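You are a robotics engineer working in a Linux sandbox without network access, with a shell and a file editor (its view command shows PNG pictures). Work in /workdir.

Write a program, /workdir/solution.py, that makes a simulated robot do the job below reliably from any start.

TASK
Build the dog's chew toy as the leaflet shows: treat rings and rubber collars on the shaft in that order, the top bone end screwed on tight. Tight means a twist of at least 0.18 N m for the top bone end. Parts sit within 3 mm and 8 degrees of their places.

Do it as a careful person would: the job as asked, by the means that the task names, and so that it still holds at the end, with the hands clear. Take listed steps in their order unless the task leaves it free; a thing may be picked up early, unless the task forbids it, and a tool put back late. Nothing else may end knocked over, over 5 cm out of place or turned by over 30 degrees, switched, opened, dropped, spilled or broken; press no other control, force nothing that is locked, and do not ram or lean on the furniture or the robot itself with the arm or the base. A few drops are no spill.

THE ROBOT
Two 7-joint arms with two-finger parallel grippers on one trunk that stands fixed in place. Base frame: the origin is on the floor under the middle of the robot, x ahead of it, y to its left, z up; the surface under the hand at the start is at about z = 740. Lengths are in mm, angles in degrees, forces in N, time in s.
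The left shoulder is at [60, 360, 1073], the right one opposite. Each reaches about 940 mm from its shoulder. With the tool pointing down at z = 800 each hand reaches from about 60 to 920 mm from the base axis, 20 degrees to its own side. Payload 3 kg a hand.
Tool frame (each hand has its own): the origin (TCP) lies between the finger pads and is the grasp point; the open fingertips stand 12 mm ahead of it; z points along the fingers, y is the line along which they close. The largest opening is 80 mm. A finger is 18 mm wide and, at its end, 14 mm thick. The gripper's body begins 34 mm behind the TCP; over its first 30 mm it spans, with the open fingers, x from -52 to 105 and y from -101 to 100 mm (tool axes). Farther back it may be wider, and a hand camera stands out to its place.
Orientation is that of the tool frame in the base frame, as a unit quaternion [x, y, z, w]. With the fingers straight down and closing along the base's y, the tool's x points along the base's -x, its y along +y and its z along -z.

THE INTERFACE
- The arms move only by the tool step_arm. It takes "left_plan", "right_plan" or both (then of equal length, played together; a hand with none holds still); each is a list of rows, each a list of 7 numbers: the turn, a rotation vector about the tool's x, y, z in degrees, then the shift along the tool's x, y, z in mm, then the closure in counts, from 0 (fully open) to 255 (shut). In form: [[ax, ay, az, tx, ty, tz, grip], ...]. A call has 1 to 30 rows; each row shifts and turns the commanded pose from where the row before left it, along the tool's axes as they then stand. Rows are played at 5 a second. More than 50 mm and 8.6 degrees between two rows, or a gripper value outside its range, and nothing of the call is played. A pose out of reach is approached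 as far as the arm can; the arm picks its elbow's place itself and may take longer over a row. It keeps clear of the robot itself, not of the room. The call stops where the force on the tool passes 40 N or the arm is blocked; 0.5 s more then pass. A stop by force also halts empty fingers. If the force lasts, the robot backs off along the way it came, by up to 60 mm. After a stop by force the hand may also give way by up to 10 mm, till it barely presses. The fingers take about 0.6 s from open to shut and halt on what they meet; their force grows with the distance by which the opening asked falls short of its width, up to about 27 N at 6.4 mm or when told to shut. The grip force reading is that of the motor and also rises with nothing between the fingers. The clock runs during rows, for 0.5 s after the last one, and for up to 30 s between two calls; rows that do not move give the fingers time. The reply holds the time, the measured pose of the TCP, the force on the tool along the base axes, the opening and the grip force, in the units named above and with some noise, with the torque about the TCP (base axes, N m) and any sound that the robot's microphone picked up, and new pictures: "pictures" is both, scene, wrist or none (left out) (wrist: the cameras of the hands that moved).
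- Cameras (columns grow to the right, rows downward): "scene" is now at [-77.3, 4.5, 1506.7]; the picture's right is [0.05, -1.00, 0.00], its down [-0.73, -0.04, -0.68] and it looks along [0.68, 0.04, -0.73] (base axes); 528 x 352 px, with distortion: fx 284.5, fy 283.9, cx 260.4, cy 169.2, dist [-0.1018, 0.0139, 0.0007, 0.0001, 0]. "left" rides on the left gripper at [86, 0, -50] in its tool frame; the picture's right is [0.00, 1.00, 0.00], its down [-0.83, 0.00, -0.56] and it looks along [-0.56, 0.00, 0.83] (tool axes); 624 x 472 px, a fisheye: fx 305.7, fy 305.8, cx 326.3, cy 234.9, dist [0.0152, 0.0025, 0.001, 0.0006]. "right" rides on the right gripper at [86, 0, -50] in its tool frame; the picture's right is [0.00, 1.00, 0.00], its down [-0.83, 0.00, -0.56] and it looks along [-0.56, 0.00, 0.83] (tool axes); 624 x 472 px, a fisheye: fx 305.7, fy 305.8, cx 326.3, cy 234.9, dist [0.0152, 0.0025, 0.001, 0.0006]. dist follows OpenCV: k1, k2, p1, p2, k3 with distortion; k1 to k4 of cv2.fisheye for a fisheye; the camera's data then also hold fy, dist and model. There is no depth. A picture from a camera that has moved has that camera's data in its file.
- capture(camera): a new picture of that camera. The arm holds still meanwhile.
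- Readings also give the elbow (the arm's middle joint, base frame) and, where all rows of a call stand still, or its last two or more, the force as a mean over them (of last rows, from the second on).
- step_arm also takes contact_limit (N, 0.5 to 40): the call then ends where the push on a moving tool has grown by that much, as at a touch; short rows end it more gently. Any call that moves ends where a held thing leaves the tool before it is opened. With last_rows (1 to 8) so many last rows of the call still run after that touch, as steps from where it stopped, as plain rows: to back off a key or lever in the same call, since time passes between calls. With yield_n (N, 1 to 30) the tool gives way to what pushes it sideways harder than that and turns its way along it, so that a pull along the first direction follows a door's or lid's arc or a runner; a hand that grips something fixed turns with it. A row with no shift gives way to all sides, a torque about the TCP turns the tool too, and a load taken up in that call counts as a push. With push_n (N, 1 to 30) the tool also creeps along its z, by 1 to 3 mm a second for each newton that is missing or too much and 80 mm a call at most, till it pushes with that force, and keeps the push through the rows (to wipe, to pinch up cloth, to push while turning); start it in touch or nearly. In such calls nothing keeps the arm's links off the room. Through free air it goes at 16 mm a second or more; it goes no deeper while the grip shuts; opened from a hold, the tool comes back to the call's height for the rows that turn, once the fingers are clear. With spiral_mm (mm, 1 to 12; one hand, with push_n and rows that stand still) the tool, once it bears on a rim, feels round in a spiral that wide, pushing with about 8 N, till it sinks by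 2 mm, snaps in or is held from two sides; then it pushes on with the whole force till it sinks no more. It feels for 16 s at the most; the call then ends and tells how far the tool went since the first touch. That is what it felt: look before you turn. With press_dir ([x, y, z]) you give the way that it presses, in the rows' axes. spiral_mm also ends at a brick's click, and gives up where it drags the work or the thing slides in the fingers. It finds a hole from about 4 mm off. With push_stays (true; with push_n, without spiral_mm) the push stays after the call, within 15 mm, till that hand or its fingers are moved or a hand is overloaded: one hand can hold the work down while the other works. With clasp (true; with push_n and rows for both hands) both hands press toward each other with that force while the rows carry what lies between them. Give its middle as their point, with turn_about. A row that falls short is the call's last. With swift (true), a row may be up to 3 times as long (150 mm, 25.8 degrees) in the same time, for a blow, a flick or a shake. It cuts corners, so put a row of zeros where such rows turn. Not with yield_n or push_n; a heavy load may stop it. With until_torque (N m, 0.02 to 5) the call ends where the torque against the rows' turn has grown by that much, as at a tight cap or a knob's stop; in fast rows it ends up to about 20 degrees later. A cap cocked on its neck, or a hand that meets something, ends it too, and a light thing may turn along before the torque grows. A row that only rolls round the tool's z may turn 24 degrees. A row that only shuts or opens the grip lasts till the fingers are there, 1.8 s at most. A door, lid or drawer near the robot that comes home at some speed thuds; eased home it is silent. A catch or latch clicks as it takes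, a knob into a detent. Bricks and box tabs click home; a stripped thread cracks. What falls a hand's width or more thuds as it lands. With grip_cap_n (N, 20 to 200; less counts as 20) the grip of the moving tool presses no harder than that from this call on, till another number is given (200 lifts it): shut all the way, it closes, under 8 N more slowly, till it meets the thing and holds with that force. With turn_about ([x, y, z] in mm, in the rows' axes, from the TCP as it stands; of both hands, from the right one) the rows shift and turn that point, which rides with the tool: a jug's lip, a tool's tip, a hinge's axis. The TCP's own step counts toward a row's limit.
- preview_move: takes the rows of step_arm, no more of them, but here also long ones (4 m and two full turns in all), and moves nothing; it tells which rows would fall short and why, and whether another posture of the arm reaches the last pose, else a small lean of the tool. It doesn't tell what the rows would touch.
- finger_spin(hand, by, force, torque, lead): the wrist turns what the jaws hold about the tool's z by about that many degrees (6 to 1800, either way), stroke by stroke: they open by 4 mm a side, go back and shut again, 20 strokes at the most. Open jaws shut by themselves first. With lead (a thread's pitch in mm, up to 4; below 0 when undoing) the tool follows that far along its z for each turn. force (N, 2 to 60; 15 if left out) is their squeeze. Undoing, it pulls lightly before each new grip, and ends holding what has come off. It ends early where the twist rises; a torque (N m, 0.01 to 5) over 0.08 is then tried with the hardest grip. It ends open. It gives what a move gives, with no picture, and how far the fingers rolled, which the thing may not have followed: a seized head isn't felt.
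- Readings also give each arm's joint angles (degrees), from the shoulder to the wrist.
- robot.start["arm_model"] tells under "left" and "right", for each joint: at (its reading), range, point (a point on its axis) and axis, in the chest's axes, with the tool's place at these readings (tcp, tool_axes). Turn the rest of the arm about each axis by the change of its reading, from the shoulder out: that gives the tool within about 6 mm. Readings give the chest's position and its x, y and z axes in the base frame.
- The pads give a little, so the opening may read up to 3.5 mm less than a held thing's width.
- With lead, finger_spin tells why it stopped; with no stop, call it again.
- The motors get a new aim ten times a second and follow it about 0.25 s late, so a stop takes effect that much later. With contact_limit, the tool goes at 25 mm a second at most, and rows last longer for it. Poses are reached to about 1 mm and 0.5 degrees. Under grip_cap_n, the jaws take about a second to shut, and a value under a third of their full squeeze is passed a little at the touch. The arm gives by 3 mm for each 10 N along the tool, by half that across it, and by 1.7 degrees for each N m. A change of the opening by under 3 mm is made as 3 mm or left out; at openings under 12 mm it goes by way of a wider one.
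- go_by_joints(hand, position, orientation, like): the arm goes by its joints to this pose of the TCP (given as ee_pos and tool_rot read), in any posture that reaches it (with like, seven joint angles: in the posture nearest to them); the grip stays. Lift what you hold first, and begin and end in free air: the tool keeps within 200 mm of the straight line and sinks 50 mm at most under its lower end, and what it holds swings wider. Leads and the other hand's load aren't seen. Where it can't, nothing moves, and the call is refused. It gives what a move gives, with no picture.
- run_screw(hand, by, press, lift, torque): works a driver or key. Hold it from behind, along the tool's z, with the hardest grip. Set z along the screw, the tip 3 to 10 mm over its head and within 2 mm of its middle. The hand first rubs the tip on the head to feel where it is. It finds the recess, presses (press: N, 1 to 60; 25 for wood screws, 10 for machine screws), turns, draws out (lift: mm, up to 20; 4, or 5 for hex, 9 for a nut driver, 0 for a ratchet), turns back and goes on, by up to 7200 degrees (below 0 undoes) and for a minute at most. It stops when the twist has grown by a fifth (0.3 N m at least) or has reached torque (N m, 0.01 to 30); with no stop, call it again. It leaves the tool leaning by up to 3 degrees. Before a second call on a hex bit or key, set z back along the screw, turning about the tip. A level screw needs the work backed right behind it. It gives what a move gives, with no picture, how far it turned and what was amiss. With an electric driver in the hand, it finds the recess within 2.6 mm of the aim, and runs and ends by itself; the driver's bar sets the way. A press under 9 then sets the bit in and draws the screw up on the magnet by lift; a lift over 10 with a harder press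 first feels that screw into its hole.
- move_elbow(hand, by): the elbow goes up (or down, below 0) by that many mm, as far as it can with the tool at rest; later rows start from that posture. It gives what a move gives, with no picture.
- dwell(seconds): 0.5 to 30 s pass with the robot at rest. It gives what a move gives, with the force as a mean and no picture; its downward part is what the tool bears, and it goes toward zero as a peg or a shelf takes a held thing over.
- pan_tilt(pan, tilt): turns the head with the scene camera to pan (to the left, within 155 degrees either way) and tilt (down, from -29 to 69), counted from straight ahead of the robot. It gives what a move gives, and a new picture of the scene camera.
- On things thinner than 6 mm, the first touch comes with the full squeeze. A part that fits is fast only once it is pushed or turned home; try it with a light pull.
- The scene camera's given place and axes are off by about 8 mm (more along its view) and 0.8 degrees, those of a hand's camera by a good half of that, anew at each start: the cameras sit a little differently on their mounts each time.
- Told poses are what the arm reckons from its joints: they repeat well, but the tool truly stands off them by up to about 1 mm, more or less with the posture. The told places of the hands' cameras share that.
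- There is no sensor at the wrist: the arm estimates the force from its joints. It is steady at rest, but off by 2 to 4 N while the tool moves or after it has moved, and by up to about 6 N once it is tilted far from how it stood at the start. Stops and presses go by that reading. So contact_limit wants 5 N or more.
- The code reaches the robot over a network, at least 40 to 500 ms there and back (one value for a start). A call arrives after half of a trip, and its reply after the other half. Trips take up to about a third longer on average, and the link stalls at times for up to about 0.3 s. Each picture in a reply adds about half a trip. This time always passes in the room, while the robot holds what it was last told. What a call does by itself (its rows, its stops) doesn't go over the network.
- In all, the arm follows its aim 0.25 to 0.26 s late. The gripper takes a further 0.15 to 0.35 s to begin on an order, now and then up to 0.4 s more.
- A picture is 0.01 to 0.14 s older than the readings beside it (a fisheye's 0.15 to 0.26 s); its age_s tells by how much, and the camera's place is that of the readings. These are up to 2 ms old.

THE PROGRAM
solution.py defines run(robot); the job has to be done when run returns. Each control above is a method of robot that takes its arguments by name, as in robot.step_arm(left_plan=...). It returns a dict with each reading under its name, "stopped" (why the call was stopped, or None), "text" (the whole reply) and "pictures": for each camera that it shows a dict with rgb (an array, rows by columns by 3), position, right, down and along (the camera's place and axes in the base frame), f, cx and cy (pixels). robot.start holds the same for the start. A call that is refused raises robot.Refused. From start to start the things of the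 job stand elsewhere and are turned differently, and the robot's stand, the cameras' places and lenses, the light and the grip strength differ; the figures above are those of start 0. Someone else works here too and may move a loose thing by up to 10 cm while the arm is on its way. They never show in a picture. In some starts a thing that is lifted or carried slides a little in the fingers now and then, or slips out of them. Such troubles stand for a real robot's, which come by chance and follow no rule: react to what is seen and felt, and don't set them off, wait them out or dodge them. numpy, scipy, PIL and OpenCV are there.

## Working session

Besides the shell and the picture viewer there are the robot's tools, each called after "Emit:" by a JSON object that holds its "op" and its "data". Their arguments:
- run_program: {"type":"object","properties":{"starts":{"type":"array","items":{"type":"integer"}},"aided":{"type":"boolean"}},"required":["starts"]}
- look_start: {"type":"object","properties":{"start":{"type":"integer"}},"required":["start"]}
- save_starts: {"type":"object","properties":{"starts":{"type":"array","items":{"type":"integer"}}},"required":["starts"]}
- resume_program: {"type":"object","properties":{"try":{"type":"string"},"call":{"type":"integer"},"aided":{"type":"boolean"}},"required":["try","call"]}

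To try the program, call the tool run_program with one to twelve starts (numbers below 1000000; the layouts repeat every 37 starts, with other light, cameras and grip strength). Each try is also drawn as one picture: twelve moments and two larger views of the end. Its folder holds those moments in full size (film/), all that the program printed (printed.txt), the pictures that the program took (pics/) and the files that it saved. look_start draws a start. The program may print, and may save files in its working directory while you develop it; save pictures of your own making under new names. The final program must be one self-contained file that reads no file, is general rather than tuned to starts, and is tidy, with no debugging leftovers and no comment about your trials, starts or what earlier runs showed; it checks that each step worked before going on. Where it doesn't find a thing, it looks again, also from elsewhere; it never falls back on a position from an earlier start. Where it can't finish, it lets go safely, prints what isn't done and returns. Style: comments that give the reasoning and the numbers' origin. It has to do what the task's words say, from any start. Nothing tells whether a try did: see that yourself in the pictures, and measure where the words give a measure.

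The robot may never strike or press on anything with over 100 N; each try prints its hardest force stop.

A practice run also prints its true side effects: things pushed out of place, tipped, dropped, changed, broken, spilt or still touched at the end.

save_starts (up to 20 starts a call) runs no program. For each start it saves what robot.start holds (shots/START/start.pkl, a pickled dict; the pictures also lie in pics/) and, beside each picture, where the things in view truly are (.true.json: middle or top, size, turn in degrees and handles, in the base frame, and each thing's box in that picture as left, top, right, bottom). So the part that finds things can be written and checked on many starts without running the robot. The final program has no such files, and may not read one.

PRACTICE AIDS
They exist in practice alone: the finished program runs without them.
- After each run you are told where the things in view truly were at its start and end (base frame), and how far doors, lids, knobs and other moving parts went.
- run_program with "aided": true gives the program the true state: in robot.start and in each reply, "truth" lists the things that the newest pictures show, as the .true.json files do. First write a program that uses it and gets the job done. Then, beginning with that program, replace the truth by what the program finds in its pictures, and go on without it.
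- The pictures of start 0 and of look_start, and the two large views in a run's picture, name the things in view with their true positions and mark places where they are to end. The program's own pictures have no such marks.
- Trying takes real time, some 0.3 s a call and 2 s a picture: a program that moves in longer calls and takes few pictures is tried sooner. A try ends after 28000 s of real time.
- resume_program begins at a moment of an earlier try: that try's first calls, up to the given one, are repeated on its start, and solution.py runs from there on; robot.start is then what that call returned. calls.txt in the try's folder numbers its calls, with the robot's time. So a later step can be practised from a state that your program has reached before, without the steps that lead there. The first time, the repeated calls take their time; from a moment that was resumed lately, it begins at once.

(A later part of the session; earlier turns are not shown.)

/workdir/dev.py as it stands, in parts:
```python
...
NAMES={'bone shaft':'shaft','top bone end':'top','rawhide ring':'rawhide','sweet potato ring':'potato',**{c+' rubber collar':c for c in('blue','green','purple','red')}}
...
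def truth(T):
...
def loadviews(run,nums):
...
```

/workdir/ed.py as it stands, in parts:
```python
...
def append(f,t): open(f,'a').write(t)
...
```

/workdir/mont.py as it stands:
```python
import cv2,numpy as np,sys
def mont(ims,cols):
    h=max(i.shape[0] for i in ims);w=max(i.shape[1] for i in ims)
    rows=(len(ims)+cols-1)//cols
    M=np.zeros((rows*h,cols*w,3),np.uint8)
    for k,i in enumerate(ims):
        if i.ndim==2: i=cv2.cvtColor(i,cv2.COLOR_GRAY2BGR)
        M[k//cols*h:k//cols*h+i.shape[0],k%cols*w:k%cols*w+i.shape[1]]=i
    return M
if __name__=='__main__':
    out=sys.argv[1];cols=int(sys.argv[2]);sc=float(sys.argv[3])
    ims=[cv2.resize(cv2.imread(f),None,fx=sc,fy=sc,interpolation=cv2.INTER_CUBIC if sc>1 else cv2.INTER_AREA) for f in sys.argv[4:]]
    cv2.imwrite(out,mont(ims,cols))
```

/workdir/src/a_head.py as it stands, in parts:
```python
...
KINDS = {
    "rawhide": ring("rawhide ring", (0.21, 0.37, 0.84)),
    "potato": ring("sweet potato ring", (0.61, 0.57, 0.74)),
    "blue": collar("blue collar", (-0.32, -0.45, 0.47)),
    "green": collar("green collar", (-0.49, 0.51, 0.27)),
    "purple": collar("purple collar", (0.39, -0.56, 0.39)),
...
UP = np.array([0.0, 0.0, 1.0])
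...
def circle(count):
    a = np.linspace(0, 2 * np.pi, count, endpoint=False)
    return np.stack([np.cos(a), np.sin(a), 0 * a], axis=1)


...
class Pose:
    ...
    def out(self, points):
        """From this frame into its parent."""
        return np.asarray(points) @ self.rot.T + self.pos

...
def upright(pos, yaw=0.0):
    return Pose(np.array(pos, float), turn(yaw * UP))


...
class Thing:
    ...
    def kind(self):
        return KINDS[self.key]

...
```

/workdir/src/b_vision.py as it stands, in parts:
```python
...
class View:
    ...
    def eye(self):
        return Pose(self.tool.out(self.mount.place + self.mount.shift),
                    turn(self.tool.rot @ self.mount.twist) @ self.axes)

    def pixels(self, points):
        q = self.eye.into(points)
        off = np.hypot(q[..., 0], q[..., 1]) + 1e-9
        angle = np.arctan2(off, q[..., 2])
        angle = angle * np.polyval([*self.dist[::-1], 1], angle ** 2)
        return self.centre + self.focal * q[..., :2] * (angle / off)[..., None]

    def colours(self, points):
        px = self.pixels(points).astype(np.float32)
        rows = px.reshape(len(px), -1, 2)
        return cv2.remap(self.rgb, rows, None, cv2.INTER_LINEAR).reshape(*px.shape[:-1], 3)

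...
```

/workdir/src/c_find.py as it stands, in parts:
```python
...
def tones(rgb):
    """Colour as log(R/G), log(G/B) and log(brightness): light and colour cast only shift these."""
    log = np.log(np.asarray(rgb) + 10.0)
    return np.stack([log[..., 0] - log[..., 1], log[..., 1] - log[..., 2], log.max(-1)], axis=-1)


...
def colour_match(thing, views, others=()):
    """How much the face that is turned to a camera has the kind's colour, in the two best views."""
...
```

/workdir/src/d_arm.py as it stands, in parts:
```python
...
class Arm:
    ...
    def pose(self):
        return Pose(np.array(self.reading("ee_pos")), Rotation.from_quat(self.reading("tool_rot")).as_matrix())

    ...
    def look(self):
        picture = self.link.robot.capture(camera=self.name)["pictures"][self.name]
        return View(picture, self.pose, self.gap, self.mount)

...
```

```bash
cd /workdir && grep -B6 "missed the bone shaft" runs/021_start20/log.txt | head -7 | cut -c1-190; cat > look.py <<'E'
# look.py run:view:key:x,y,z ...  crops round a place, with the truth of things near it
from dev import *
ims=[]
for a in sys.argv[1:]:
    run,n,key,p=a.split(':'); v=loadviews('runs/'+run,[int(n)])[0]; p=np.array(p.split(','),float)
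    print(a,[(NAMES.get(t['name']),t['centre'],t['tilt']) for t in v.truth or [] if np.hypot(*(np.array(t['centre'])-p)[:2])<60 or NAMES.get(t['name'])==key])
    c=v.pixels(p+7*UP); r=max(50,55*305/np.linalg.norm(p-v.eye.pos))
    im=cv2.resize(cv2.getRectSubPix(np.clip(v.rgb[...,::-1]*1.3,0,255).astype(np.uint8),(int(2*r),int(2*r)),tuple(c)),(300,300),interpolation=cv2.INTER_CUBIC)
    cv2.putText(im,run[-2:]+' v'+n,(3,14),0,.5,(0,255,255)); ims.append(im)
while len(ims)>6 and len(ims)%6: ims.append(0*im)
cv2.imwrite('v/a.png',np.vstack([np.hstack(ims[k:k+6]) for k in range(0,len(ims),6)]))
E
python3 look.py 021_start18:43:blue:599,206,756 021_start19:58:blue:637,161,765 021_start19:111:green:651,-4,770 021_start20:51:rawhide:850,-108,752 021_start20:96:blue:492,251,740 021_start20:118:blue:704,-26,800 021_start20:143:green:724,-195,752 021_start22:43:blue:657,206,800 021_start22:72:potato:720,-92,770 021_start22:73:potato:720,-92,770 021_start22:74:potato:720,-92,770
```

```text
  67.8 c22         right.sink_to [849.4  -1.4 891.3] y24.9 t28.0
  71.6 c26           ->  [849.6  -0.8 891.4] y24.7 t27.9 F[2.8, -1.6, 1.5] M[0.16, 0.35, 0.17] gap24.4 gf0.1 q7 3.7 w-45 
  71.6 c26         right.set_fingers 0.00
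  73.5 c27           ->  [849.3  -1.2 891.3] y25.0 t28.1 F[1.7, 0.0, 1.1] M[0.0, 0.04, -0.04] gap0.0 gf31.7 q7 3.0 w-44 
  73.5 c27         right.set_fingers 26.00
  75.5 c28           ->  [849.3  -1.2 891.3] y25.0 t28.1 F[1.7, -0.1, 1.1] M[0.0, 0.03, -0.05] gap26.0 gf0.1 q7 3.0 w-44 
  75.5 c28         !! the fingers missed the bone shaft
021_start18:43:blue:599,206,756 [('blue', [599.0, 205.0, 764.0], 167), ('potato', [589.0, 248.0, 756.0], 0)]
021_start19:58:blue:637,161,765 [('blue', [639.0, 169.0, 773.0], 90)]
021_start19:111:green:651,-4,770 [('green', [649.0, -29.0, 759.0], 180)]
021_start20:51:rawhide:850,-108,752 [('rawhide', [855.0, -104.0, 756.0], 0), ('rawhide', [756.0, 201.0, 756.0], 0)]
021_start20:96:blue:492,251,740 [('blue', [453.0, 292.0, 747.0], 0)]
021_start20:118:blue:704,-26,800 [('shaft', [704.0, -27.0, 819.0], 0), ('rawhide', [704.0, -27.0, 782.0], 0), ('blue', [705.0, -26.0, 794.0], 0), (None, [732.0, -5.0, 746.0], 0)]
021_start20:143:green:724,-195,752 [('green', [725.0, -197.0, 774.0], 0), ('red', [727.0, -206.0, 759.0], 0)]
021_start22:43:blue:657,206,800 [('shaft', [657.0, 207.0, 819.0], 0), ('blue', [658.0, 207.0, 794.0], 0), ('rawhide', [657.0, 208.0, 782.0], 0)]
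021_start22:72:potato:720,-92,770 [('potato', [720.0, -92.0, 776.0], 90), ('potato', [657.0, 207.0, 806.0], 0), ('top', [706.0, -73.0, 765.0], 0), (None, [669.0, -85.0, 746.0], 0)]
021_start22:73:potato:720,-92,770 [('potato', [720.0, -92.0, 776.0], 90), ('potato', [657.0, 207.0, 806.0], 0), ('top', [706.0, -73.0, 765.0], 0), (None, [669.0, -85.0, 746.0], 0)]
021_start22:74:potato:720,-92,770 [('potato', [720.0, -92.0, 776.0], 90), ('potato', [657.0, 207.0, 806.0], 0), ('top', [706.0, -73.0, 765.0], 0), (None, [669.0, -85.0, 746.0], 0)]
```

View /workdir/v/a.png

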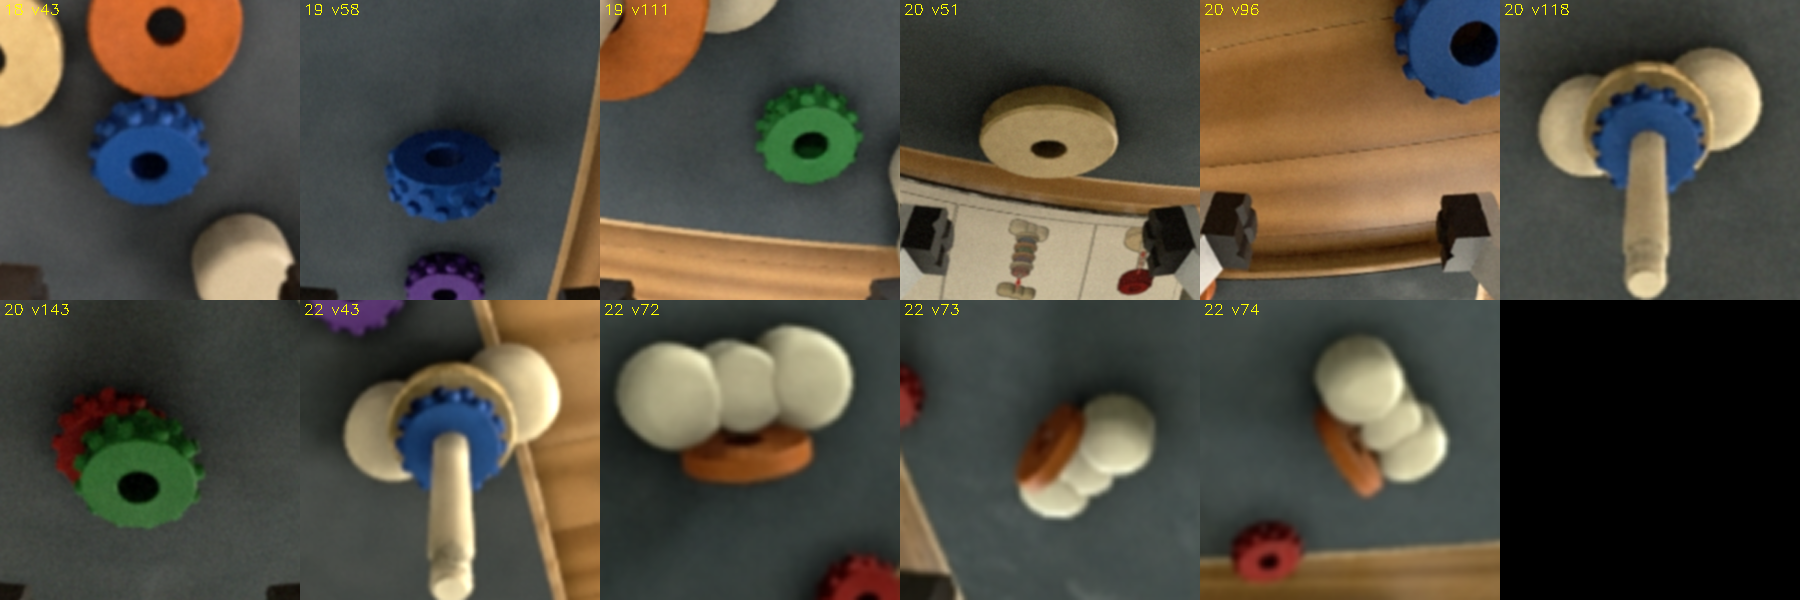

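```bash
cd /workdir && grep -A12 " calibrate" runs/021_start20/log.txt | grep "shaft@\|top@" | cut -c1-150; grep -h "^ *[0-9.]* c[0-9]* *->.* right \[" runs/021_start20/log.txt | cut -c1-250; cat > a_.py <<'E'
from t7 import *
v=loadviews('runs/021_start18',[43])[0]
t=Thing('blue',upright([598.8,205.8,755.7]))
def tone(t,v):
    return np.median(tones(v.colours(t.pose.out(13*circle(16)+t.height*UP))),axis=0)-v.mount.white
print(tone(t,v),KINDS['blue'].colour,v.mount.white)
# colour statistics over all close-ups with truth
import collections
S=collections.defaultdict(list)
for run in sorted(glob.glob('runs/019*')+glob.glob('runs/021*')):
    N=len(glob.glob(run+'/v*.pkl')); 
    for v in loadviews(run,range(7,min(N,70))):
        if v.tool.pos[2]<900:
            for t in truth(v.truth):
                if t.kind.circles and np.hypot(*(t.pose.pos-v.tool.pos)[:2])<8 and t.pose.tilt<5 and t.pose.pos[2]<770:
                    t.pose=upright(t.pose.out(t.height/2*UP)-t.height/2*UP)
                    S[t.key].append([*tone(t,v),colour_match(t,[v])])
for k,a in S.items():
    a=np.array(a); print(k,len(a),KINDS[k].colour,'mean',a.mean(0),'min',a.min(0),'max',a.max(0))
E
python3 a_.py
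```

```text
                    shaft@[851.9  -1.  752. ] y154.8 t0.0 q0.67 err[169.9   6.    0. ] yaw62.8
                    top@[682.3  -7.  752. ] y92.1 t0.0 q0.84 err[-168.7   -7.     0. ] yaw-62.9 cpu14
                    shaft@[705.6 -24.1 752. ] y92.3 t0.0 q0.71 err[ 1.6  2.9 -0. ] yaw0.3
                    top@[ 621.4 -157.7  752. ] y18.8 t0.0 q0.66 err[ 0.4  0.3 -0. ] yaw-0.2 truetilt180 cpu23
  27.1 c14       ->  [731.6  -5.7 752. ] y2.0 t0.0 right [-0.2  1.1  6.1] [0.22, -0.03, -0.16] [-0.03999999910593033, 0.05999999865889549, 4.190000057220459] left [-3.3  2.2 -4.2] [-0.03, -0.57, -0.19] [-0.029999999329447746, 0.07000000029802322, 4.1
 388.1 c213      ->  [732.7  -5.4 752. ] y1.9 t0.0 right [ 1.9 -1.7  9.2] [-0.31, -0.45, -0.06] [-0.03999999910593033, 0.05999999865889549, 4.260000228881836] left [-4.4  1.4 -5. ] [-0.21, -0.34, -0.25] [-0.029999999329447746, 0.05999999865889549, 4.
[-0.67 -0.54  0.32] (-0.32, -0.45, 0.47) [-0.01  0.01  4.41]
rawhide 89 (0.21, 0.37, 0.84) mean [0.21 0.38 0.62 0.98] min [0.19 0.29 0.33 0.83] max [0.23 0.44 1.1  1.  ]
potato 70 (0.61, 0.57, 0.74) mean [0.65 0.75 0.51 0.57] min [ 0.49  0.29 -0.01  0.18] max [0.77 0.92 0.96 1.  ]
green 39 (-0.49, 0.51, 0.27) mean [-0.62  0.64  0.12  0.49] min [-0.78  0.41 -0.28  0.  ] max [0.21 0.76 0.51 1.  ]
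purple 24 (0.39, -0.56, 0.39) mean [ 0.46 -0.67  0.31  0.74] min [ 0.33 -0.75 -0.06  0.4 ] max [ 0.53 -0.5   0.51  0.99]
red 26 (1.01, 0.1, 0.54) mean [1.26 0.12 0.36 0.53] min [0.92 0.05 0.01 0.27] max [1.39 0.16 0.72 0.95]
blue 36 (-0.32, -0.45, 0.47) mean [-0.48 -0.49  0.39  0.53] min [-0.57 -0.57  0.02  0.23] max [-0.27 -0.4   0.62  0.99]
```

```bash
cd /workdir; ls; cat build.sh; wc -l src/*.py; cat src/a_head.py src/b_vision.py
```

```text
__pycache__
a_.py
build.sh
cam0.py
col.py
dev.py
drops.py
e1.py
e2.py
e3.py
e4.py
ed.py
ev.sh
ev2.py
exp_mess.py
exp_top.py
hold.py
lib0.py
look.py
mont.py
old
pics
runs
shots
show.sh
solution.py
src
start0
t1.py
t2.py
t3.py
t4.py
t5.py
t6.py
t7.py
tab.py
tab2.py
tri.py
v
#!/bin/sh
cd /workdir
if [ "$1" = final ]; then cat src/[a-y]_*.py > solution.py; else cat src/[a-z]_*.py > solution.py; fi
python3 -m py_compile solution.py && wc -l solution.py
  182 src/a_head.py
  206 src/b_vision.py
  275 src/c_find.py
  231 src/d_arm.py
  167 src/e_plan.py
  578 src/f_job.py
   85 src/z_dbg.py
 1724 total
"""Builds the dog's chew toy.

Lengths are in mm and angles in degrees, in the robot's base frame unless a name says otherwise.
"""
from dataclasses import dataclass
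from functools import cache
from itertools import chain, islice, product

import cv2
import numpy as np
from scipy.optimize import least_squares
from scipy.spatial.transform import Rotation

# ---------------------------------------------------------------- the kit

TABLE = 740.0                       # given with the robot
BOARD = TABLE + 12.0                # top of the parts board
BOARD_SIZE = np.array([320.0, 640.0])
ORDER = ("rawhide", "blue", "potato", "green", "potato", "purple", "rawhide", "red")

# Shapes, measured in close-ups. Each is a union of upright cylinders with rounded edges:
# (x of the axis, radius, bottom, top, rounding), with the origin in the middle of the underside.
RING = ((0, 25.0, 0, 9, 1.2),)
COLLAR = ((0, 21.0, 0, 15, 4.0),)   # round its nubs
BONE = ((-26, 20.0, 0, 26, 6.8), (26, 20.0, 0, 26, 6.8), (0, 17.0, 0, 26, 4.0))
SHAFT = BONE + ((0, 6.0, 20, 122, 0.3), (0, 5.0, 118, 134, 0.8))
TIP = 134.0                         # height of the shaft's threaded tip
SEAT = 122.0                        # and of the shoulder on which the top bone end comes home


@dataclass(frozen=True)
class Kind:
    name: str
    colour: tuple                   # log(R/G), log(G/B), log(brightness), less the board's
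    solids: tuple
    circles: tuple                  # radii of the sharp edges on its faces
    width: float                    # between the fingers
    squeeze: float = 0.0            # opening asked for to hold it


def ring(name, colour):
    return Kind(name, colour, RING, (6.35,), 50.0)


def collar(name, colour):
    # A full squeeze turns the rubber's hole into an oval that binds on the shaft.
    return Kind(name, colour, COLLAR, (6.4, 17.7), 42.0, 39.0)


CREAM = (0.13, 0.19, 0.93)
KINDS = {
    "rawhide": ring("rawhide ring", (0.21, 0.37, 0.84)),
    "potato": ring("sweet potato ring", (0.61, 0.57, 0.74)),
    "blue": collar("blue collar", (-0.32, -0.45, 0.47)),
    "green": collar("green collar", (-0.49, 0.51, 0.27)),
    "purple": collar("purple collar", (0.39, -0.56, 0.39)),
    "red": collar("red collar", (1.01, 0.10, 0.54)),
    "top": Kind("top bone end", CREAM, BONE, (), 34.0),
    "shaft": Kind("bone shaft", CREAM, SHAFT, (), 10.0),
}

# ---------------------------------------------------------------- geometry

UP = np.array([0.0, 0.0, 1.0])


def turn(degrees):
    """Rotation matrix of a rotation vector."""
    return Rotation.from_rotvec(degrees, degrees=True).as_matrix()


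def turn_of(rot):
    return Rotation.from_matrix(rot).as_rotvec(degrees=True)


def wrap(angle, period=360.0):
    return (angle + period / 2) % period - period / 2


def unit(v):
    return v / np.linalg.norm(v, axis=-1, keepdims=True)


def circle(count):
    a = np.linspace(0, 2 * np.pi, count, endpoint=False)
    return np.stack([np.cos(a), np.sin(a), 0 * a], axis=1)


def grid(xs=(0,), ys=(0,), zs=(0,)):
    return np.stack(np.meshgrid(xs, ys, zs, indexing="ij"), axis=-1).reshape(-1, 3).astype(float)


@dataclass(frozen=True, eq=False)
class Pose:
    pos: np.ndarray
    rot: np.ndarray

    def __matmul__(self, other):
        return Pose(self.out(other.pos), self.rot @ other.rot)

    def inverse(self):
        return Pose(-self.pos @ self.rot, self.rot.T)

    def out(self, points):
        """From this frame into its parent."""
        return np.asarray(points) @ self.rot.T + self.pos

    def into(self, points):
        return (np.asarray(points) - self.pos) @ self.rot

    def shifted(self, by):
        return Pose(self.pos + by, self.rot)

    def at_height(self, z):
        return self.shifted((z - self.pos[2]) * UP)

    def turned(self, degrees, about):
        """Turned by a rotation vector about a point, both in the parent frame."""
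        return Pose(about + turn(degrees) @ (self.pos - about), turn(degrees) @ self.rot)

    @property
    def yaw(self):
        """Taken from the y axis, which stays level when a tool leans."""
        return np.degrees(np.arctan2(-self.rot[0, 1], self.rot[1, 1]))

    @property
    def tilt(self):
        return np.degrees(np.arccos(min(1.0, abs(self.rot[2, 2]))))


def upright(pos, yaw=0.0):
    return Pose(np.array(pos, float), turn(yaw * UP))


def tool_pose(pos, yaw, lean=0.0):
    """Fingers down, the camera looking along yaw; a lean swings the fingertips that way."""
    return Pose(np.array(pos, float), turn(yaw * UP) @ turn([0, 180 - lean, 0]))


def distance_to(solids, points):
    """Signed distance of points from a shape, both in the shape's frame."""
    x, radius, low, high, rounding = np.array(solids, float).T
    p = points[..., None, :]
    side = np.hypot(p[..., 0] - x, p[..., 1]) - radius + rounding
    end = abs(p[..., 2] - (low + high) / 2) - (high - low) / 2 + rounding
    outside = np.hypot(np.maximum(side, 0), np.maximum(end, 0))
    return (outside + np.minimum(np.maximum(side, end), 0) - rounding).min(axis=-1)


@dataclass(eq=False)
class Thing:
    key: str
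    pose: Pose
    flat: bool = True               # lies flat on the board or the table
    quality: float = 0.0            # the share of its outline that the last fit found on edges

    @property
    def kind(self):
        return KINDS[self.key]

    @property
    def height(self):
        return self.kind.solids[-1][3]

    def rim(self, *heights):
        """Points round its sides at these heights."""
        return self.pose.out(np.concatenate([radius * circle(16) + [x, 0, z]
                                             for x, radius, *_ in self.kind.solids[:3] for z in heights]))


def hand_boxes(gap):
    """The hand as boxes (low corner, high corner) in the tool frame, measured in pictures."""
    boxes = [((-18, -101, -45), (18, 101, -34)),        # palm
             ((-26, -101, -95), (26, 101, -45)),
             ((-52, -17, -80), (-26, 17, -45)),         # plug
             ((26, -8, -105), (80, 8, -66)),            # the camera's stalk
             ((74, -14, -82), (108, 14, -48))]          # camera
    for side in (1, -1):
        for inner, outer, back, front in ((0, 14, -10, 12), (6, 26, -34, -10)):   # fingertip, knuckle
            y = sorted(side * (gap / 2 + d) for d in (inner, outer))
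            boxes.append(((-9, y[0], back), (9, y[1], front)))
    return np.array(boxes, float)


# ---------------------------------------------------------------- pictures

class Mount:
    """Where a wrist camera sits: told place in the tool frame, and the error found in it."""

    def __init__(self, place):
        self.place = place
        self.shift = np.zeros(3)    # mm, tool frame
        self.twist = np.zeros(3)    # degrees, tool frame
        self.white = None           # the board's tone in this camera


class View:
    """A wrist camera's picture."""

    def __init__(self, picture, tool, gap, mount):
        self.rgb = cv2.GaussianBlur(np.asarray(picture["rgb"], np.float32), (0, 0), 0.7)
        self.axes = np.array([picture["right"], picture["down"], picture["along"]]).T
        self.focal = np.array([picture["f"], picture["fy"]])
        self.centre = np.array([picture["cx"], picture["cy"]])
        self.dist = picture["dist"]
        self.tool, self.gap, self.mount = tool, gap, mount

    @property
    def eye(self):
        return Pose(self.tool.out(self.mount.place + self.mount.shift),
                    turn(self.tool.rot @ self.mount.twist) @ self.axes)

    def pixels(self, points):
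        q = self.eye.into(points)
        off = np.hypot(q[..., 0], q[..., 1]) + 1e-9
        angle = np.arctan2(off, q[..., 2])
        angle = angle * np.polyval([*self.dist[::-1], 1], angle ** 2)
        return self.centre + self.focal * q[..., :2] * (angle / off)[..., None]

    def colours(self, points):
        px = self.pixels(points).astype(np.float32)
        rows = px.reshape(len(px), -1, 2)
        return cv2.remap(self.rgb, rows, None, cv2.INTER_LINEAR).reshape(*px.shape[:-1], 3)

    def shows(self, points):
        """Which points lie within the picture's bright circle and are not behind the hand."""
        px = self.pixels(points)
        size = np.array(self.rgb.shape[1::-1])
        seen = ((px > 3) & (px < size - 4)).all(-1) & (np.linalg.norm(px - self.centre, axis=-1) < 305)
        eye = self.mount.place + self.mount.shift
        ray = self.tool.into(points) - eye
        ray[ray == 0] = 1e-9
        boxes = hand_boxes(self.gap)
        for low, high in (boxes[0], *boxes[5:]):
            a, b = (low - 2 - eye) / ray, (high + 2 - eye) / ray
            enters, leaves = np.minimum(a, b).max(-1), np.maximum(a, b).min(-1)
            seen &= (enters > leaves) | (enters > 1) | (leaves < 0)
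        return seen


# ---------------------------------------------------------------- fitting shapes to edges

def outline(kind, eye):
    """Points of a shape that show as edges from this eye, and the direction across each edge."""
    points, normals = [], []

    def add_rim(x, radius, z, rounding, end):
        out = circle(int(24 + 1.6 * radius))
        core = (radius - rounding) * out + [x, 0, z - end * rounding]
        sideways, upward = ((eye - core) * out).sum(1), (eye - core)[:, 2]
        graze = np.arccos(np.minimum(rounding / np.hypot(sideways, upward), 1))
        for way in (1, -1):
            # The line of sight grazes the rounding where its normal has this elevation.
            rise = np.arctan2(upward, sideways) + way * graze
            normal = np.cos(rise)[:, None] * out + np.sin(rise)[:, None] * UP
            keep = (np.cos(rise) > 0) & (end * np.sin(rise) >= 0)
            points.append((core + rounding * normal)[keep])
            normals.append(normal[keep])

    for radius in kind.circles:     # on the face that is turned to the eye
        add_rim(0, radius, kind.solids[0][3] * (eye[2] > 0), 0, 0)
    for x, radius, low, high, rounding in kind.solids if kind.solids is not COLLAR else ():
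        add_rim(x, radius, high, rounding, 1)
        add_rim(x, radius, low, rounding, -1)
        heights = np.arange(low + rounding + 1, high - rounding, 2.5)[:, None]
        span = np.hypot(eye[0] - x, eye[1])
        for way in (1, -1) if span > radius else ():
            a = np.arctan2(eye[1], eye[0] - x) + way * np.arccos(radius / span)
            normal = np.array([np.cos(a), np.sin(a), 0])
            points.append(radius * normal + [x, 0, 0] + heights * UP)
            normals.append(normal + 0 * heights)
    return np.concatenate(points), np.concatenate(normals)


STEPS = np.geomspace(1.5, 220, 26)[:, None]       # along a line of sight


def in_sight(points, view, others):
    """Which points none of the other things hides."""
    line = points[:, None] + unit(view.eye.pos - points)[:, None] * STEPS
    seen = np.ones(len(points), bool)
    for other in others if len(points) else ():
        if np.linalg.norm(other.pose.pos - points[0]) < 250:
            seen &= distance_to(other.kind.solids, other.pose.into(line)).min(axis=1) > -0.2
    return seen


def visible_outline(thing, view, others=()):
    """The outline in the base frame, without what is hidden or lies on the thing's own colour."""
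    eye = thing.pose.into(view.eye.pos)
    points, normals = outline(thing.kind, eye)
    if not thing.kind.circles:
        line = (points + 0.8 * normals)[:, None] + unit(eye - points)[:, None] * np.r_[STEPS, -STEPS]
        outer = distance_to(thing.kind.solids, line).min(axis=1) > 0
        points, normals = points[outer], normals[outer]
    points, normals = thing.pose.out(points), normals @ thing.pose.rot.T
    keep = view.shows(points)
    keep[keep] = in_sight(points[keep], view, [o for o in others if o is not thing])
    return points[keep], normals[keep]


class Edges:
    """The picture's contrast along short lines across a thing's outline."""
    STEP = 0.5      # px

    def __init__(self, thing, view, reach, others=()):
        self.points, self.normals = visible_outline(thing, view, others)
        self.scale = view.focal[0] / np.linalg.norm(self.points - view.eye.pos, axis=1)   # px per mm
        count = int(reach / self.STEP)
        self.offsets = np.arange(-count, count + 1) * self.STEP
        self.contrast = np.zeros((len(self.points), len(self.offsets)))
        if len(self.points):
            along = np.arange(-count - 1, count + 2)[:, None] * self.STEP
            line = self.points[:, None] + along * (self.normals / self.scale[:, None])[:, None]
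            tangent = unit(np.cross(self.normals, self.points - view.eye.pos)) / self.scale[:, None]
            rgb = sum(view.colours(line + k * tangent[:, None]) for k in (-1, 0, 1)) / 3
            self.contrast = np.linalg.norm(rgb[:, 2:] - rgb[:, :-2], axis=-1)

    def strongest(self):
        """Offset in px of the best edge on each line, near ones preferred, and a weight for it."""
        c = self.contrast
        peaks = (c[:, 1:-1] >= c[:, :-2]) & (c[:, 1:-1] >= c[:, 2:])
        near = np.exp(-0.5 * (self.offsets[1:-1] / (0.6 * self.offsets[-1])) ** 2)
        k = np.argmax(peaks * c[:, 1:-1] * near, axis=1) + 1
        rows = np.arange(len(c))
        before, peak, after = c[rows, k - 1], c[rows, k], c[rows, k + 1]
        fine = 0.5 * (after - before) / np.maximum(2 * peak - before - after, 1e-3)
        weight = peaks[rows, k - 1] * peak ** 2 / (peak ** 2 + 8 ** 2)    # grain is about 3 levels
        return self.offsets[k] + np.clip(fine, -0.5, 0.5) * self.STEP, weight


def fit(things, views, slack, others=(), reaches=(6, 4, 3, 2.5, 2.5), mounts=()):
    """Moves the things, and the mounts that are listed, till the outlines lie on the edges.

    slack is how far each thing may be off: mm along and degrees about the base axes, as standard
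    deviations. reaches are the pixels that are searched for edges, round by round.
    """
    sigma = np.concatenate([np.broadcast_to(slack, (len(things), 6)).ravel(),
                            np.tile([6, 6, 6, 0.6, 0.6, 0.6], len(mounts))])
    moved = np.zeros(len(sigma))
    for reach in reaches:
        normal, right = np.diag(sigma ** -2.0), -moved / sigma ** 2
        hits = np.zeros((len(things), 2))
        for i, thing in enumerate(things):
            for view in views:
                edges = Edges(thing, view, reach, [*things, *others])
                if len(edges.points) < 8:
                    continue
                offset, weight = edges.strongest()
                hits[i] += (weight * (abs(offset) < 1.2)).sum(), len(weight)
                n = edges.normals * edges.scale[:, None]
                slope = np.zeros((len(n), len(sigma)))
                slope[:, 6 * i:6 * i + 6] = np.c_[n, np.radians(np.cross(edges.points - thing.pose.pos, n))]
                if view.mount in mounts:
                    k = 6 * (len(things) + mounts.index(view.mount))
                    swing = np.radians(np.cross(edges.points - view.eye.pos, n))
                    slope[:, k:k + 6] = -np.c_[n @ view.tool.rot, swing @ view.tool.rot]
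                weight = weight / (1 + (offset / (0.3 * reach)) ** 2)      # stray edges count little
                normal += slope.T @ (weight[:, None] * slope)
                right += slope.T @ (weight * offset)
        step = np.linalg.solve(normal, right)
        moved += step
        step = step.reshape(-1, 6)
        for thing, d in zip(things, step):
            thing.pose = Pose(thing.pose.pos + d[:3], turn(d[3:]) @ thing.pose.rot)
        for mount, d in zip(mounts, step[len(things):]):
            mount.shift, mount.twist = mount.shift + d[:3], mount.twist + d[3:]
    for thing, (on_edge, shown) in zip(things, hits):
        thing.quality = on_edge / max(shown, 1)


def search(key, poses, shifts, views, slack, others=()):
    """A fit only finds edges close by. So each pose is tried roughly at all the shifts, and fits
    begin from the most promising, and from the first pose as it is. Returns the best thing."""
    starts = []
    for pose in poses:
        total, count = np.zeros(len(shifts)), 10
        for view in views:
            points, normals = (a[::2] for a in visible_outline(Thing(key, pose), view, others))
            if len(points):
                moved = points + shifts[:, None]
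                step = ((view.colours(moved + 1.5 * normals) - view.colours(moved - 1.5 * normals)) ** 2).sum(-1)
                total, count = total + (step / (step + 20 ** 2)).sum(1), count + len(points)
        starts.append((total.max() / count, pose.shifted(shifts[total.argmax()])))
    things = [Thing(key, pose) for _, pose in [(0, poses[0]), *sorted(starts, key=lambda s: -s[0])[:3]]]
    for thing in things:
        fit([thing], views, slack, others, (8, 6, 4, 3, 2.5, 2.5) if thing is not things[0] else (6, 4, 3, 2.5, 2.5))
    return max(things, key=lambda thing: thing.quality + 0.03 * (thing is things[0]))
```

```bash
cd /workdir; cat src/c_find.py
```

```text
# ---------------------------------------------------------------- finding things

CELL = 2.0      # mm per pixel of the plan views below, which span all that the arms reach
PLAN = grid(np.arange(300, 1000, CELL), np.arange(-640, 640, CELL)).reshape(350, -1, 3)


def tones(rgb):
    """Colour as log(R/G), log(G/B) and log(brightness): light and colour cast only shift these."""
    log = np.log(np.asarray(rgb) + 10.0)
    return np.stack([log[..., 0] - log[..., 1], log[..., 1] - log[..., 2], log.max(-1)], axis=-1)


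def likeness(tone, colour):
    """0 to 1. Strong colours vary more with shade and gloss than pale ones."""
    spread = 0.06 + 0.17 * np.hypot(*colour[:2])
    return np.exp(-0.5 * (((tone - colour) / [spread, spread, 0.35]) ** 2).sum(-1))


def plan_view(view, z):
    """The picture's tones laid onto the level plane at z, and where the picture shows it."""
    points = PLAN + z * UP
    return tones(view.colours(points)).astype(np.float32), view.shows(points)


def find_board(views):
    """The slate is the one large grey area on the wooden table. Its tone is the cameras' white."""
    votes = np.zeros(PLAN.shape[:2])
    samples = {view.mount: [] for view in views}
    for view in views:
        tone, seen = plan_view(view, BOARD)
        grey = seen & (abs(tone[..., 0] + 0.04) < 0.13) & (abs(tone[..., 1]) < 0.17) & (tone[..., 2] < 4.9)
        votes += 2.0 * grey - seen
        samples[view.mount].append((tone, grey))
    mask = cv2.morphologyEx((votes > 0).astype(np.uint8), cv2.MORPH_OPEN, np.ones((9, 9)))
    count, labels, stats, _ = cv2.connectedComponentsWithStats(mask)
    if count < 2:
        return None
    mask = labels == 1 + np.argmax(stats[1:, cv2.CC_STAT_AREA])
    middle, size, angle = cv2.minAreaRect(PLAN[mask][:, :2].astype(np.float32))
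    if abs(np.sort(size) - BOARD_SIZE).max() > 45:
        return None
    for mount, seen in samples.items():
        mount.white = np.median(np.concatenate([tone[grey & mask] for tone, grey in seen]), axis=0)
    return upright([*middle, BOARD], wrap(angle, 90))


def margin_on(board, points):
    """How far points lie inside the board's rim."""
    return (BOARD_SIZE / 2 - abs(board.into(points)[..., :2])).min(-1)


def stencils(kind):
    """Filters that answer 1 on the kind's plan shape in its own colour and 0 on an even area."""
    span = np.arange(-64, 65, CELL)
    points = grid(span, span, [13]).reshape(len(span), -1, 3)
    if kind.circles:
        r = np.hypot(points[..., 0], points[..., 1])
        face, hole = (r > 8) & (r < kind.width / 2 - 4), r < 4.5
        around = (r > kind.width / 2 + 3) & (r < kind.width / 2 + 9)
        return {0: face / face.sum() - 0.4 * hole / hole.sum() - 0.6 * around / around.sum()}
    result = {}
    for yaw in range(0, 180, 10):
        d = distance_to(BONE, upright([0, 0, 0], yaw).into(points))
        face, around = d < -3, (d > 7) & (d < 17)
        result[yaw] = face / face.sum() - around / around.sum()
    return result


def candidates(key, plans, allowed):
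    """Likely places (x, y, yaw) of a kind, best first, from plan views made at its height."""
    kind = KINDS[key]
    filters = stencils(kind)
    total, count = np.zeros((len(filters), *allowed.shape), np.float32), 0.5
    for tone, seen in plans:
        like = (likeness(tone, kind.colour) * seen).astype(np.float32)
        clear = cv2.erode(seen.astype(np.uint8), np.ones((13, 13)))
        count = count + clear
        for layer, stencil in zip(total, filters.values()):
            # The views may disagree by a few mm, so each lends its best answer nearby.
            answer = np.maximum(cv2.filter2D(like, -1, stencil.astype(np.float32)), 0)
            layer += clear * (answer + cv2.dilate(answer, np.ones((5, 5)))) / 2
    score = total.max(axis=0) / count * allowed
    found = []
    while score.max() > 0.07 and len(found) < 5:
        i, j = np.unravel_index(score.argmax(), score.shape)
        found.append((*PLAN[i, j, :2], list(filters)[total[:, i, j].argmax()], score[i, j]))
        score[np.linalg.norm(PLAN - PLAN[i, j], axis=-1) < (30 if kind.circles else 45)] = 0
    return found


def align_cameras(views, mounts):
    """A first correction of the mounts: each collar has to be at one place in all pictures."""
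    keys = [key for key, kind in KINDS.items() if kind.solids is COLLAR]
    z = BOARD + COLLAR[0][3]
    places, sightings = np.zeros((len(keys), 2)), []
    for view in views:
        tone, seen = plan_view(view, z)
        for k, key in enumerate(keys):
            for x, y, _, score in candidates(key, [(tone - view.mount.white, seen)], seen)[:1]:
                if score > 0.25:
                    places[k] = x, y
                    sightings.append((k, view, view.pixels(np.array([x, y, z]))))

    def misfit(v):
        errors = v[places.size:].reshape(-1, 6)
        for mount, e in zip(mounts, errors):
            mount.shift, mount.twist = 5 * e[:3], 0.4 * e[3:]       # about as far off as told
        off = [view.pixels(np.array([*v[2 * k:2 * k + 2], z])) - px for k, view, px in sightings]
        return np.concatenate([np.ravel(off) / 1.5, 0.5 * errors.ravel()])

    misfit(least_squares(misfit, np.r_[places.ravel(), np.zeros(6 * len(mounts))], loss="soft_l1").x)


# How far a pose may give in a fit: x, y, z and the turns about them.
LYING = np.array([6, 6, 0.02, 0.01, 0.01, 10])
TILTED = np.array([6, 6, 2, 6, 6, 10])


def around(reach, zs=(0,)):
    """Level shifts as far as reach, at each of these heights."""
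    span = np.arange(-reach, reach + 1, 2)
    return grid(span, span, zs)


def spun(key, pose):
    """The pose, and for a bone end also its turns about its axis, nearest first."""
    yaws = [0] if KINDS[key].circles else sorted(np.arange(-90, 90, 7.5), key=abs)
    return [pose @ upright([0, 0, 0], yaw) for yaw in yaws]


def find_resting(key, x, y, yaw, views, board, others):
    """The thing near x, y. Mostly it lies flat on the board; one that has fallen may lie on the
    table or on another part, lean on something, or stand on edge."""
    margin = margin_on(board, [x, y, BOARD])
    floors = [z for z, possible in ((BOARD, margin > -10), (TABLE, margin < 0)) if possible]
    flat = max((search(key, [upright([x, y, z], yaw)], around(10), views, LYING, others) for z in floors),
               key=lambda thing: thing.quality)
    if flat.quality > 0.72:
        return flat
    poses = []
    for lean in [0 * UP, *(tilt * way for tilt in (14, 28, 45, 90) for way in circle(12))]:
        thing = Thing(key, upright([x, y, 0], yaw))
        thing.pose = thing.pose.turned(thing.pose.rot @ lean, thing.pose.out(thing.height / 2 * UP))
        poses.append(thing.pose.shifted((BOARD - thing.rim(0, thing.height)[:, 2].min()) * UP))
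    odd = search(key, poses, around(10, (TABLE - BOARD, 0, 3, 9, 15)), views, TILTED, others)
    odd.flat = False
    return odd if odd.quality > flat.quality + 0.1 else flat


def colour_match(thing, views, others=()):
    """How much the face that is turned to a camera has the kind's colour, in the two best views."""
    radius, height = (13, thing.height) if thing.kind.circles else (32, BONE[0][3])
    spots = radius * circle(16) + height * UP
    spots = spots[distance_to(thing.kind.solids, spots) < 0.3]
    matches = [0.0, 0.0]
    for view in views:
        face = thing.pose.out(spots * [1, 1, thing.pose.into(view.eye.pos)[2] > 0])
        seen = face[view.shows(face) & in_sight(face, view, [o for o in others if o is not thing])]
        if len(seen):
            tone = np.median(tones(view.colours(seen)), axis=0) - view.mount.white
            matches.append(likeness(np.r_[tone[:2], thing.kind.colour[2]], thing.kind.colour))
    return sorted(matches)[-min(2, len(views))]


def is_there(thing, views, others):
    """A fit on bare board or wood reaches 0.35, on a dark collar in dim light only 0.5."""
    return thing.quality > 0.42 and colour_match(thing, views, others) > 0.1


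def find_loose(key, count, views, plans, board, taken):
    """Up to count things of a kind that lie about, away from those that are taken."""
    allowed = board.into(PLAN)[..., 0] < BOARD_SIZE[0] / 2 + 45       # the leaflet stands behind
    found = []
    for x, y, yaw, _ in candidates(key, plans, allowed):
        others = [*taken, *found]
        if sum(t.quality > 0.6 for t in found) < count and all(np.hypot(*(t.pose.pos[:2] - (x, y))) > 28 for t in others):
            thing = find_resting(key, x, y, yaw, views, board, others)
            if is_there(thing, views, others):
                found.append(thing)
    return sorted(found, key=lambda thing: -thing.quality)[:count]


def stack_on(shaft, count):
    """The first parts of the order as they sit on the shaft."""
    parts, z = [], BONE[0][3]
    for key in ORDER[:count]:
        parts.append(Thing(key, shaft.pose @ upright(z * UP)))
        z += parts[-1].height
    return parts


def plan_views(views, z):
    return [(tone - view.mount.white, seen) for view in views for tone, seen in [plan_view(view, z)]]


def shaft_places(count, views, board):
    """Where the shaft may stand: under the uppermost of count parts on it, under the part that
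    comes next, or where a bone end lies."""
    parts = stack_on(Thing("shaft", upright([0, 0, BOARD])), count + 1)
    marks = [(part.key, part.pose.pos[2] + part.height) for part in parts[count - 1:]] if count else []
    if count == len(ORDER):
        marks.append(("top", BOARD + SEAT + 20))
    for key, z in [*marks, ("shaft", BOARD + 13)]:
        for x, y, yaw, _ in candidates(key, plan_views(views, z), margin_on(board, PLAN) > -120)[:3]:
            yield upright([x, y, BOARD if margin_on(board, [x, y, BOARD]) > -5 else TABLE], yaw)


def shaft_at(pose, count, views):
    """Fits the shaft with count parts on it near a pose. The loose top resembles its bone end, so
    the quality rests mostly on what stands over that: the stem or the uppermost part."""
    shaft = search("shaft", spun("shaft", pose), around(6), views, LYING, stack_on(Thing("shaft", pose), count))
    parts = stack_on(shaft, count)
    if count:
        following = shaft.quality > 0.3 and find_on_shaft(shaft, count, views)
        parts += [following] if following else []
        fit([shaft], views, LYING, parts)
        fit(parts[-1:], views, LYING / 6, [shaft], (3, 2.5, 2.5))
        upper = parts[-1].quality * is_there(parts[-1], views, [])
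    else:
        stem = shaft.pose.out(np.arange(60, TIP, 10)[:, None] * UP)
        cream = [likeness(tones(view.colours(stem)) - view.mount.white, CREAM)[view.shows(stem)] for view in views]
        upper = min(1.0, 2 * np.mean([*np.concatenate(cream), 0]))
    shaft.quality = min(shaft.quality, 0.3 * shaft.quality + 0.7 * upper)
    return shaft


def find_shaft(count, views, board, last):
    """The upright shaft, or None. It is tried first where it was last seen."""
    tries = []
    for pose in chain([last.pose] if last else [], shaft_places(count, views, board)):
        tries.append(shaft_at(pose, count, views))
        if tries[-1].quality > 0.65:
            break
    return max((shaft for shaft in tries if shaft.quality > 0.45), key=lambda shaft: shaft.quality, default=None)


def find_on_shaft(shaft, count, views):
    """The part that follows count others, if it is on the shaft: on its seat, or caught higher up."""
    below = stack_on(shaft, count)
    seat = BONE[0][3] + sum(part.height for part in below)
    key = (*ORDER, "top")[count]
    part = search(key, spun(key, shaft.pose @ upright(seat * UP)), grid(zs=np.arange(0, TIP + 3 - seat, 1.5)),
                  views, [1, 1, 1.5, 1, 1, 8], [shaft, *below])
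    part.flat = False
    on_axis = np.hypot(*shaft.pose.into(part.pose.pos)[:2]) < 4
    return part if on_axis and part.quality > 0.47 and is_there(part, views, [shaft]) else None


def is_seated(part, shaft, count):
    """Whether the part lies on the count others, within the 3 mm and 8 degrees that are allowed."""
    seat = BONE[0][3] + sum(other.height for other in stack_on(shaft, count))
    return np.linalg.norm(shaft.pose.into(part.pose.pos) - seat * UP) < 3 and part.pose.tilt < 8


def shows_hole(top, view):
    """Whether the top lies upside down: its threaded hole is a dark spot, 10 mm wide, on the cream."""
    middle, ring = (view.colours(top.pose.out(radius * circle(12) + top.height * UP)).mean() for radius in (2, 10))
    return middle < 0.6 * ring


def find_fallen(views, board):
    """The shaft's pose if the toy lies on its side, from the row of its collars, or None."""
    plans = plan_views(views, BOARD + 35)
    collars = [part for part in stack_on(Thing("shaft", upright([0, 0, 0])), len(ORDER)) if part.kind.solids is COLLAR]
    spots = []
    for part in collars:
        like = sum(likeness(tone, part.kind.colour) * seen for tone, seen in plans) * (margin_on(board, PLAN) > -120)
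        spots.append(PLAN.reshape(-1, 3)[cv2.GaussianBlur(like, (0, 0), 4).argmax()])
    axis, foot = np.polyfit([part.pose.pos[2] + part.height / 2 for part in collars], spots, 1)
    if abs(np.linalg.norm(axis) - 1) > 0.25:
        return None
    floor = BOARD if margin_on(board, foot + 60 * axis) > 0 else TABLE
    return upright(foot + (floor + RING[0][1]) * UP, np.degrees(np.arctan2(axis[1], axis[0]))) @ Pose(0 * UP, turn([0, 90, 0]))
```

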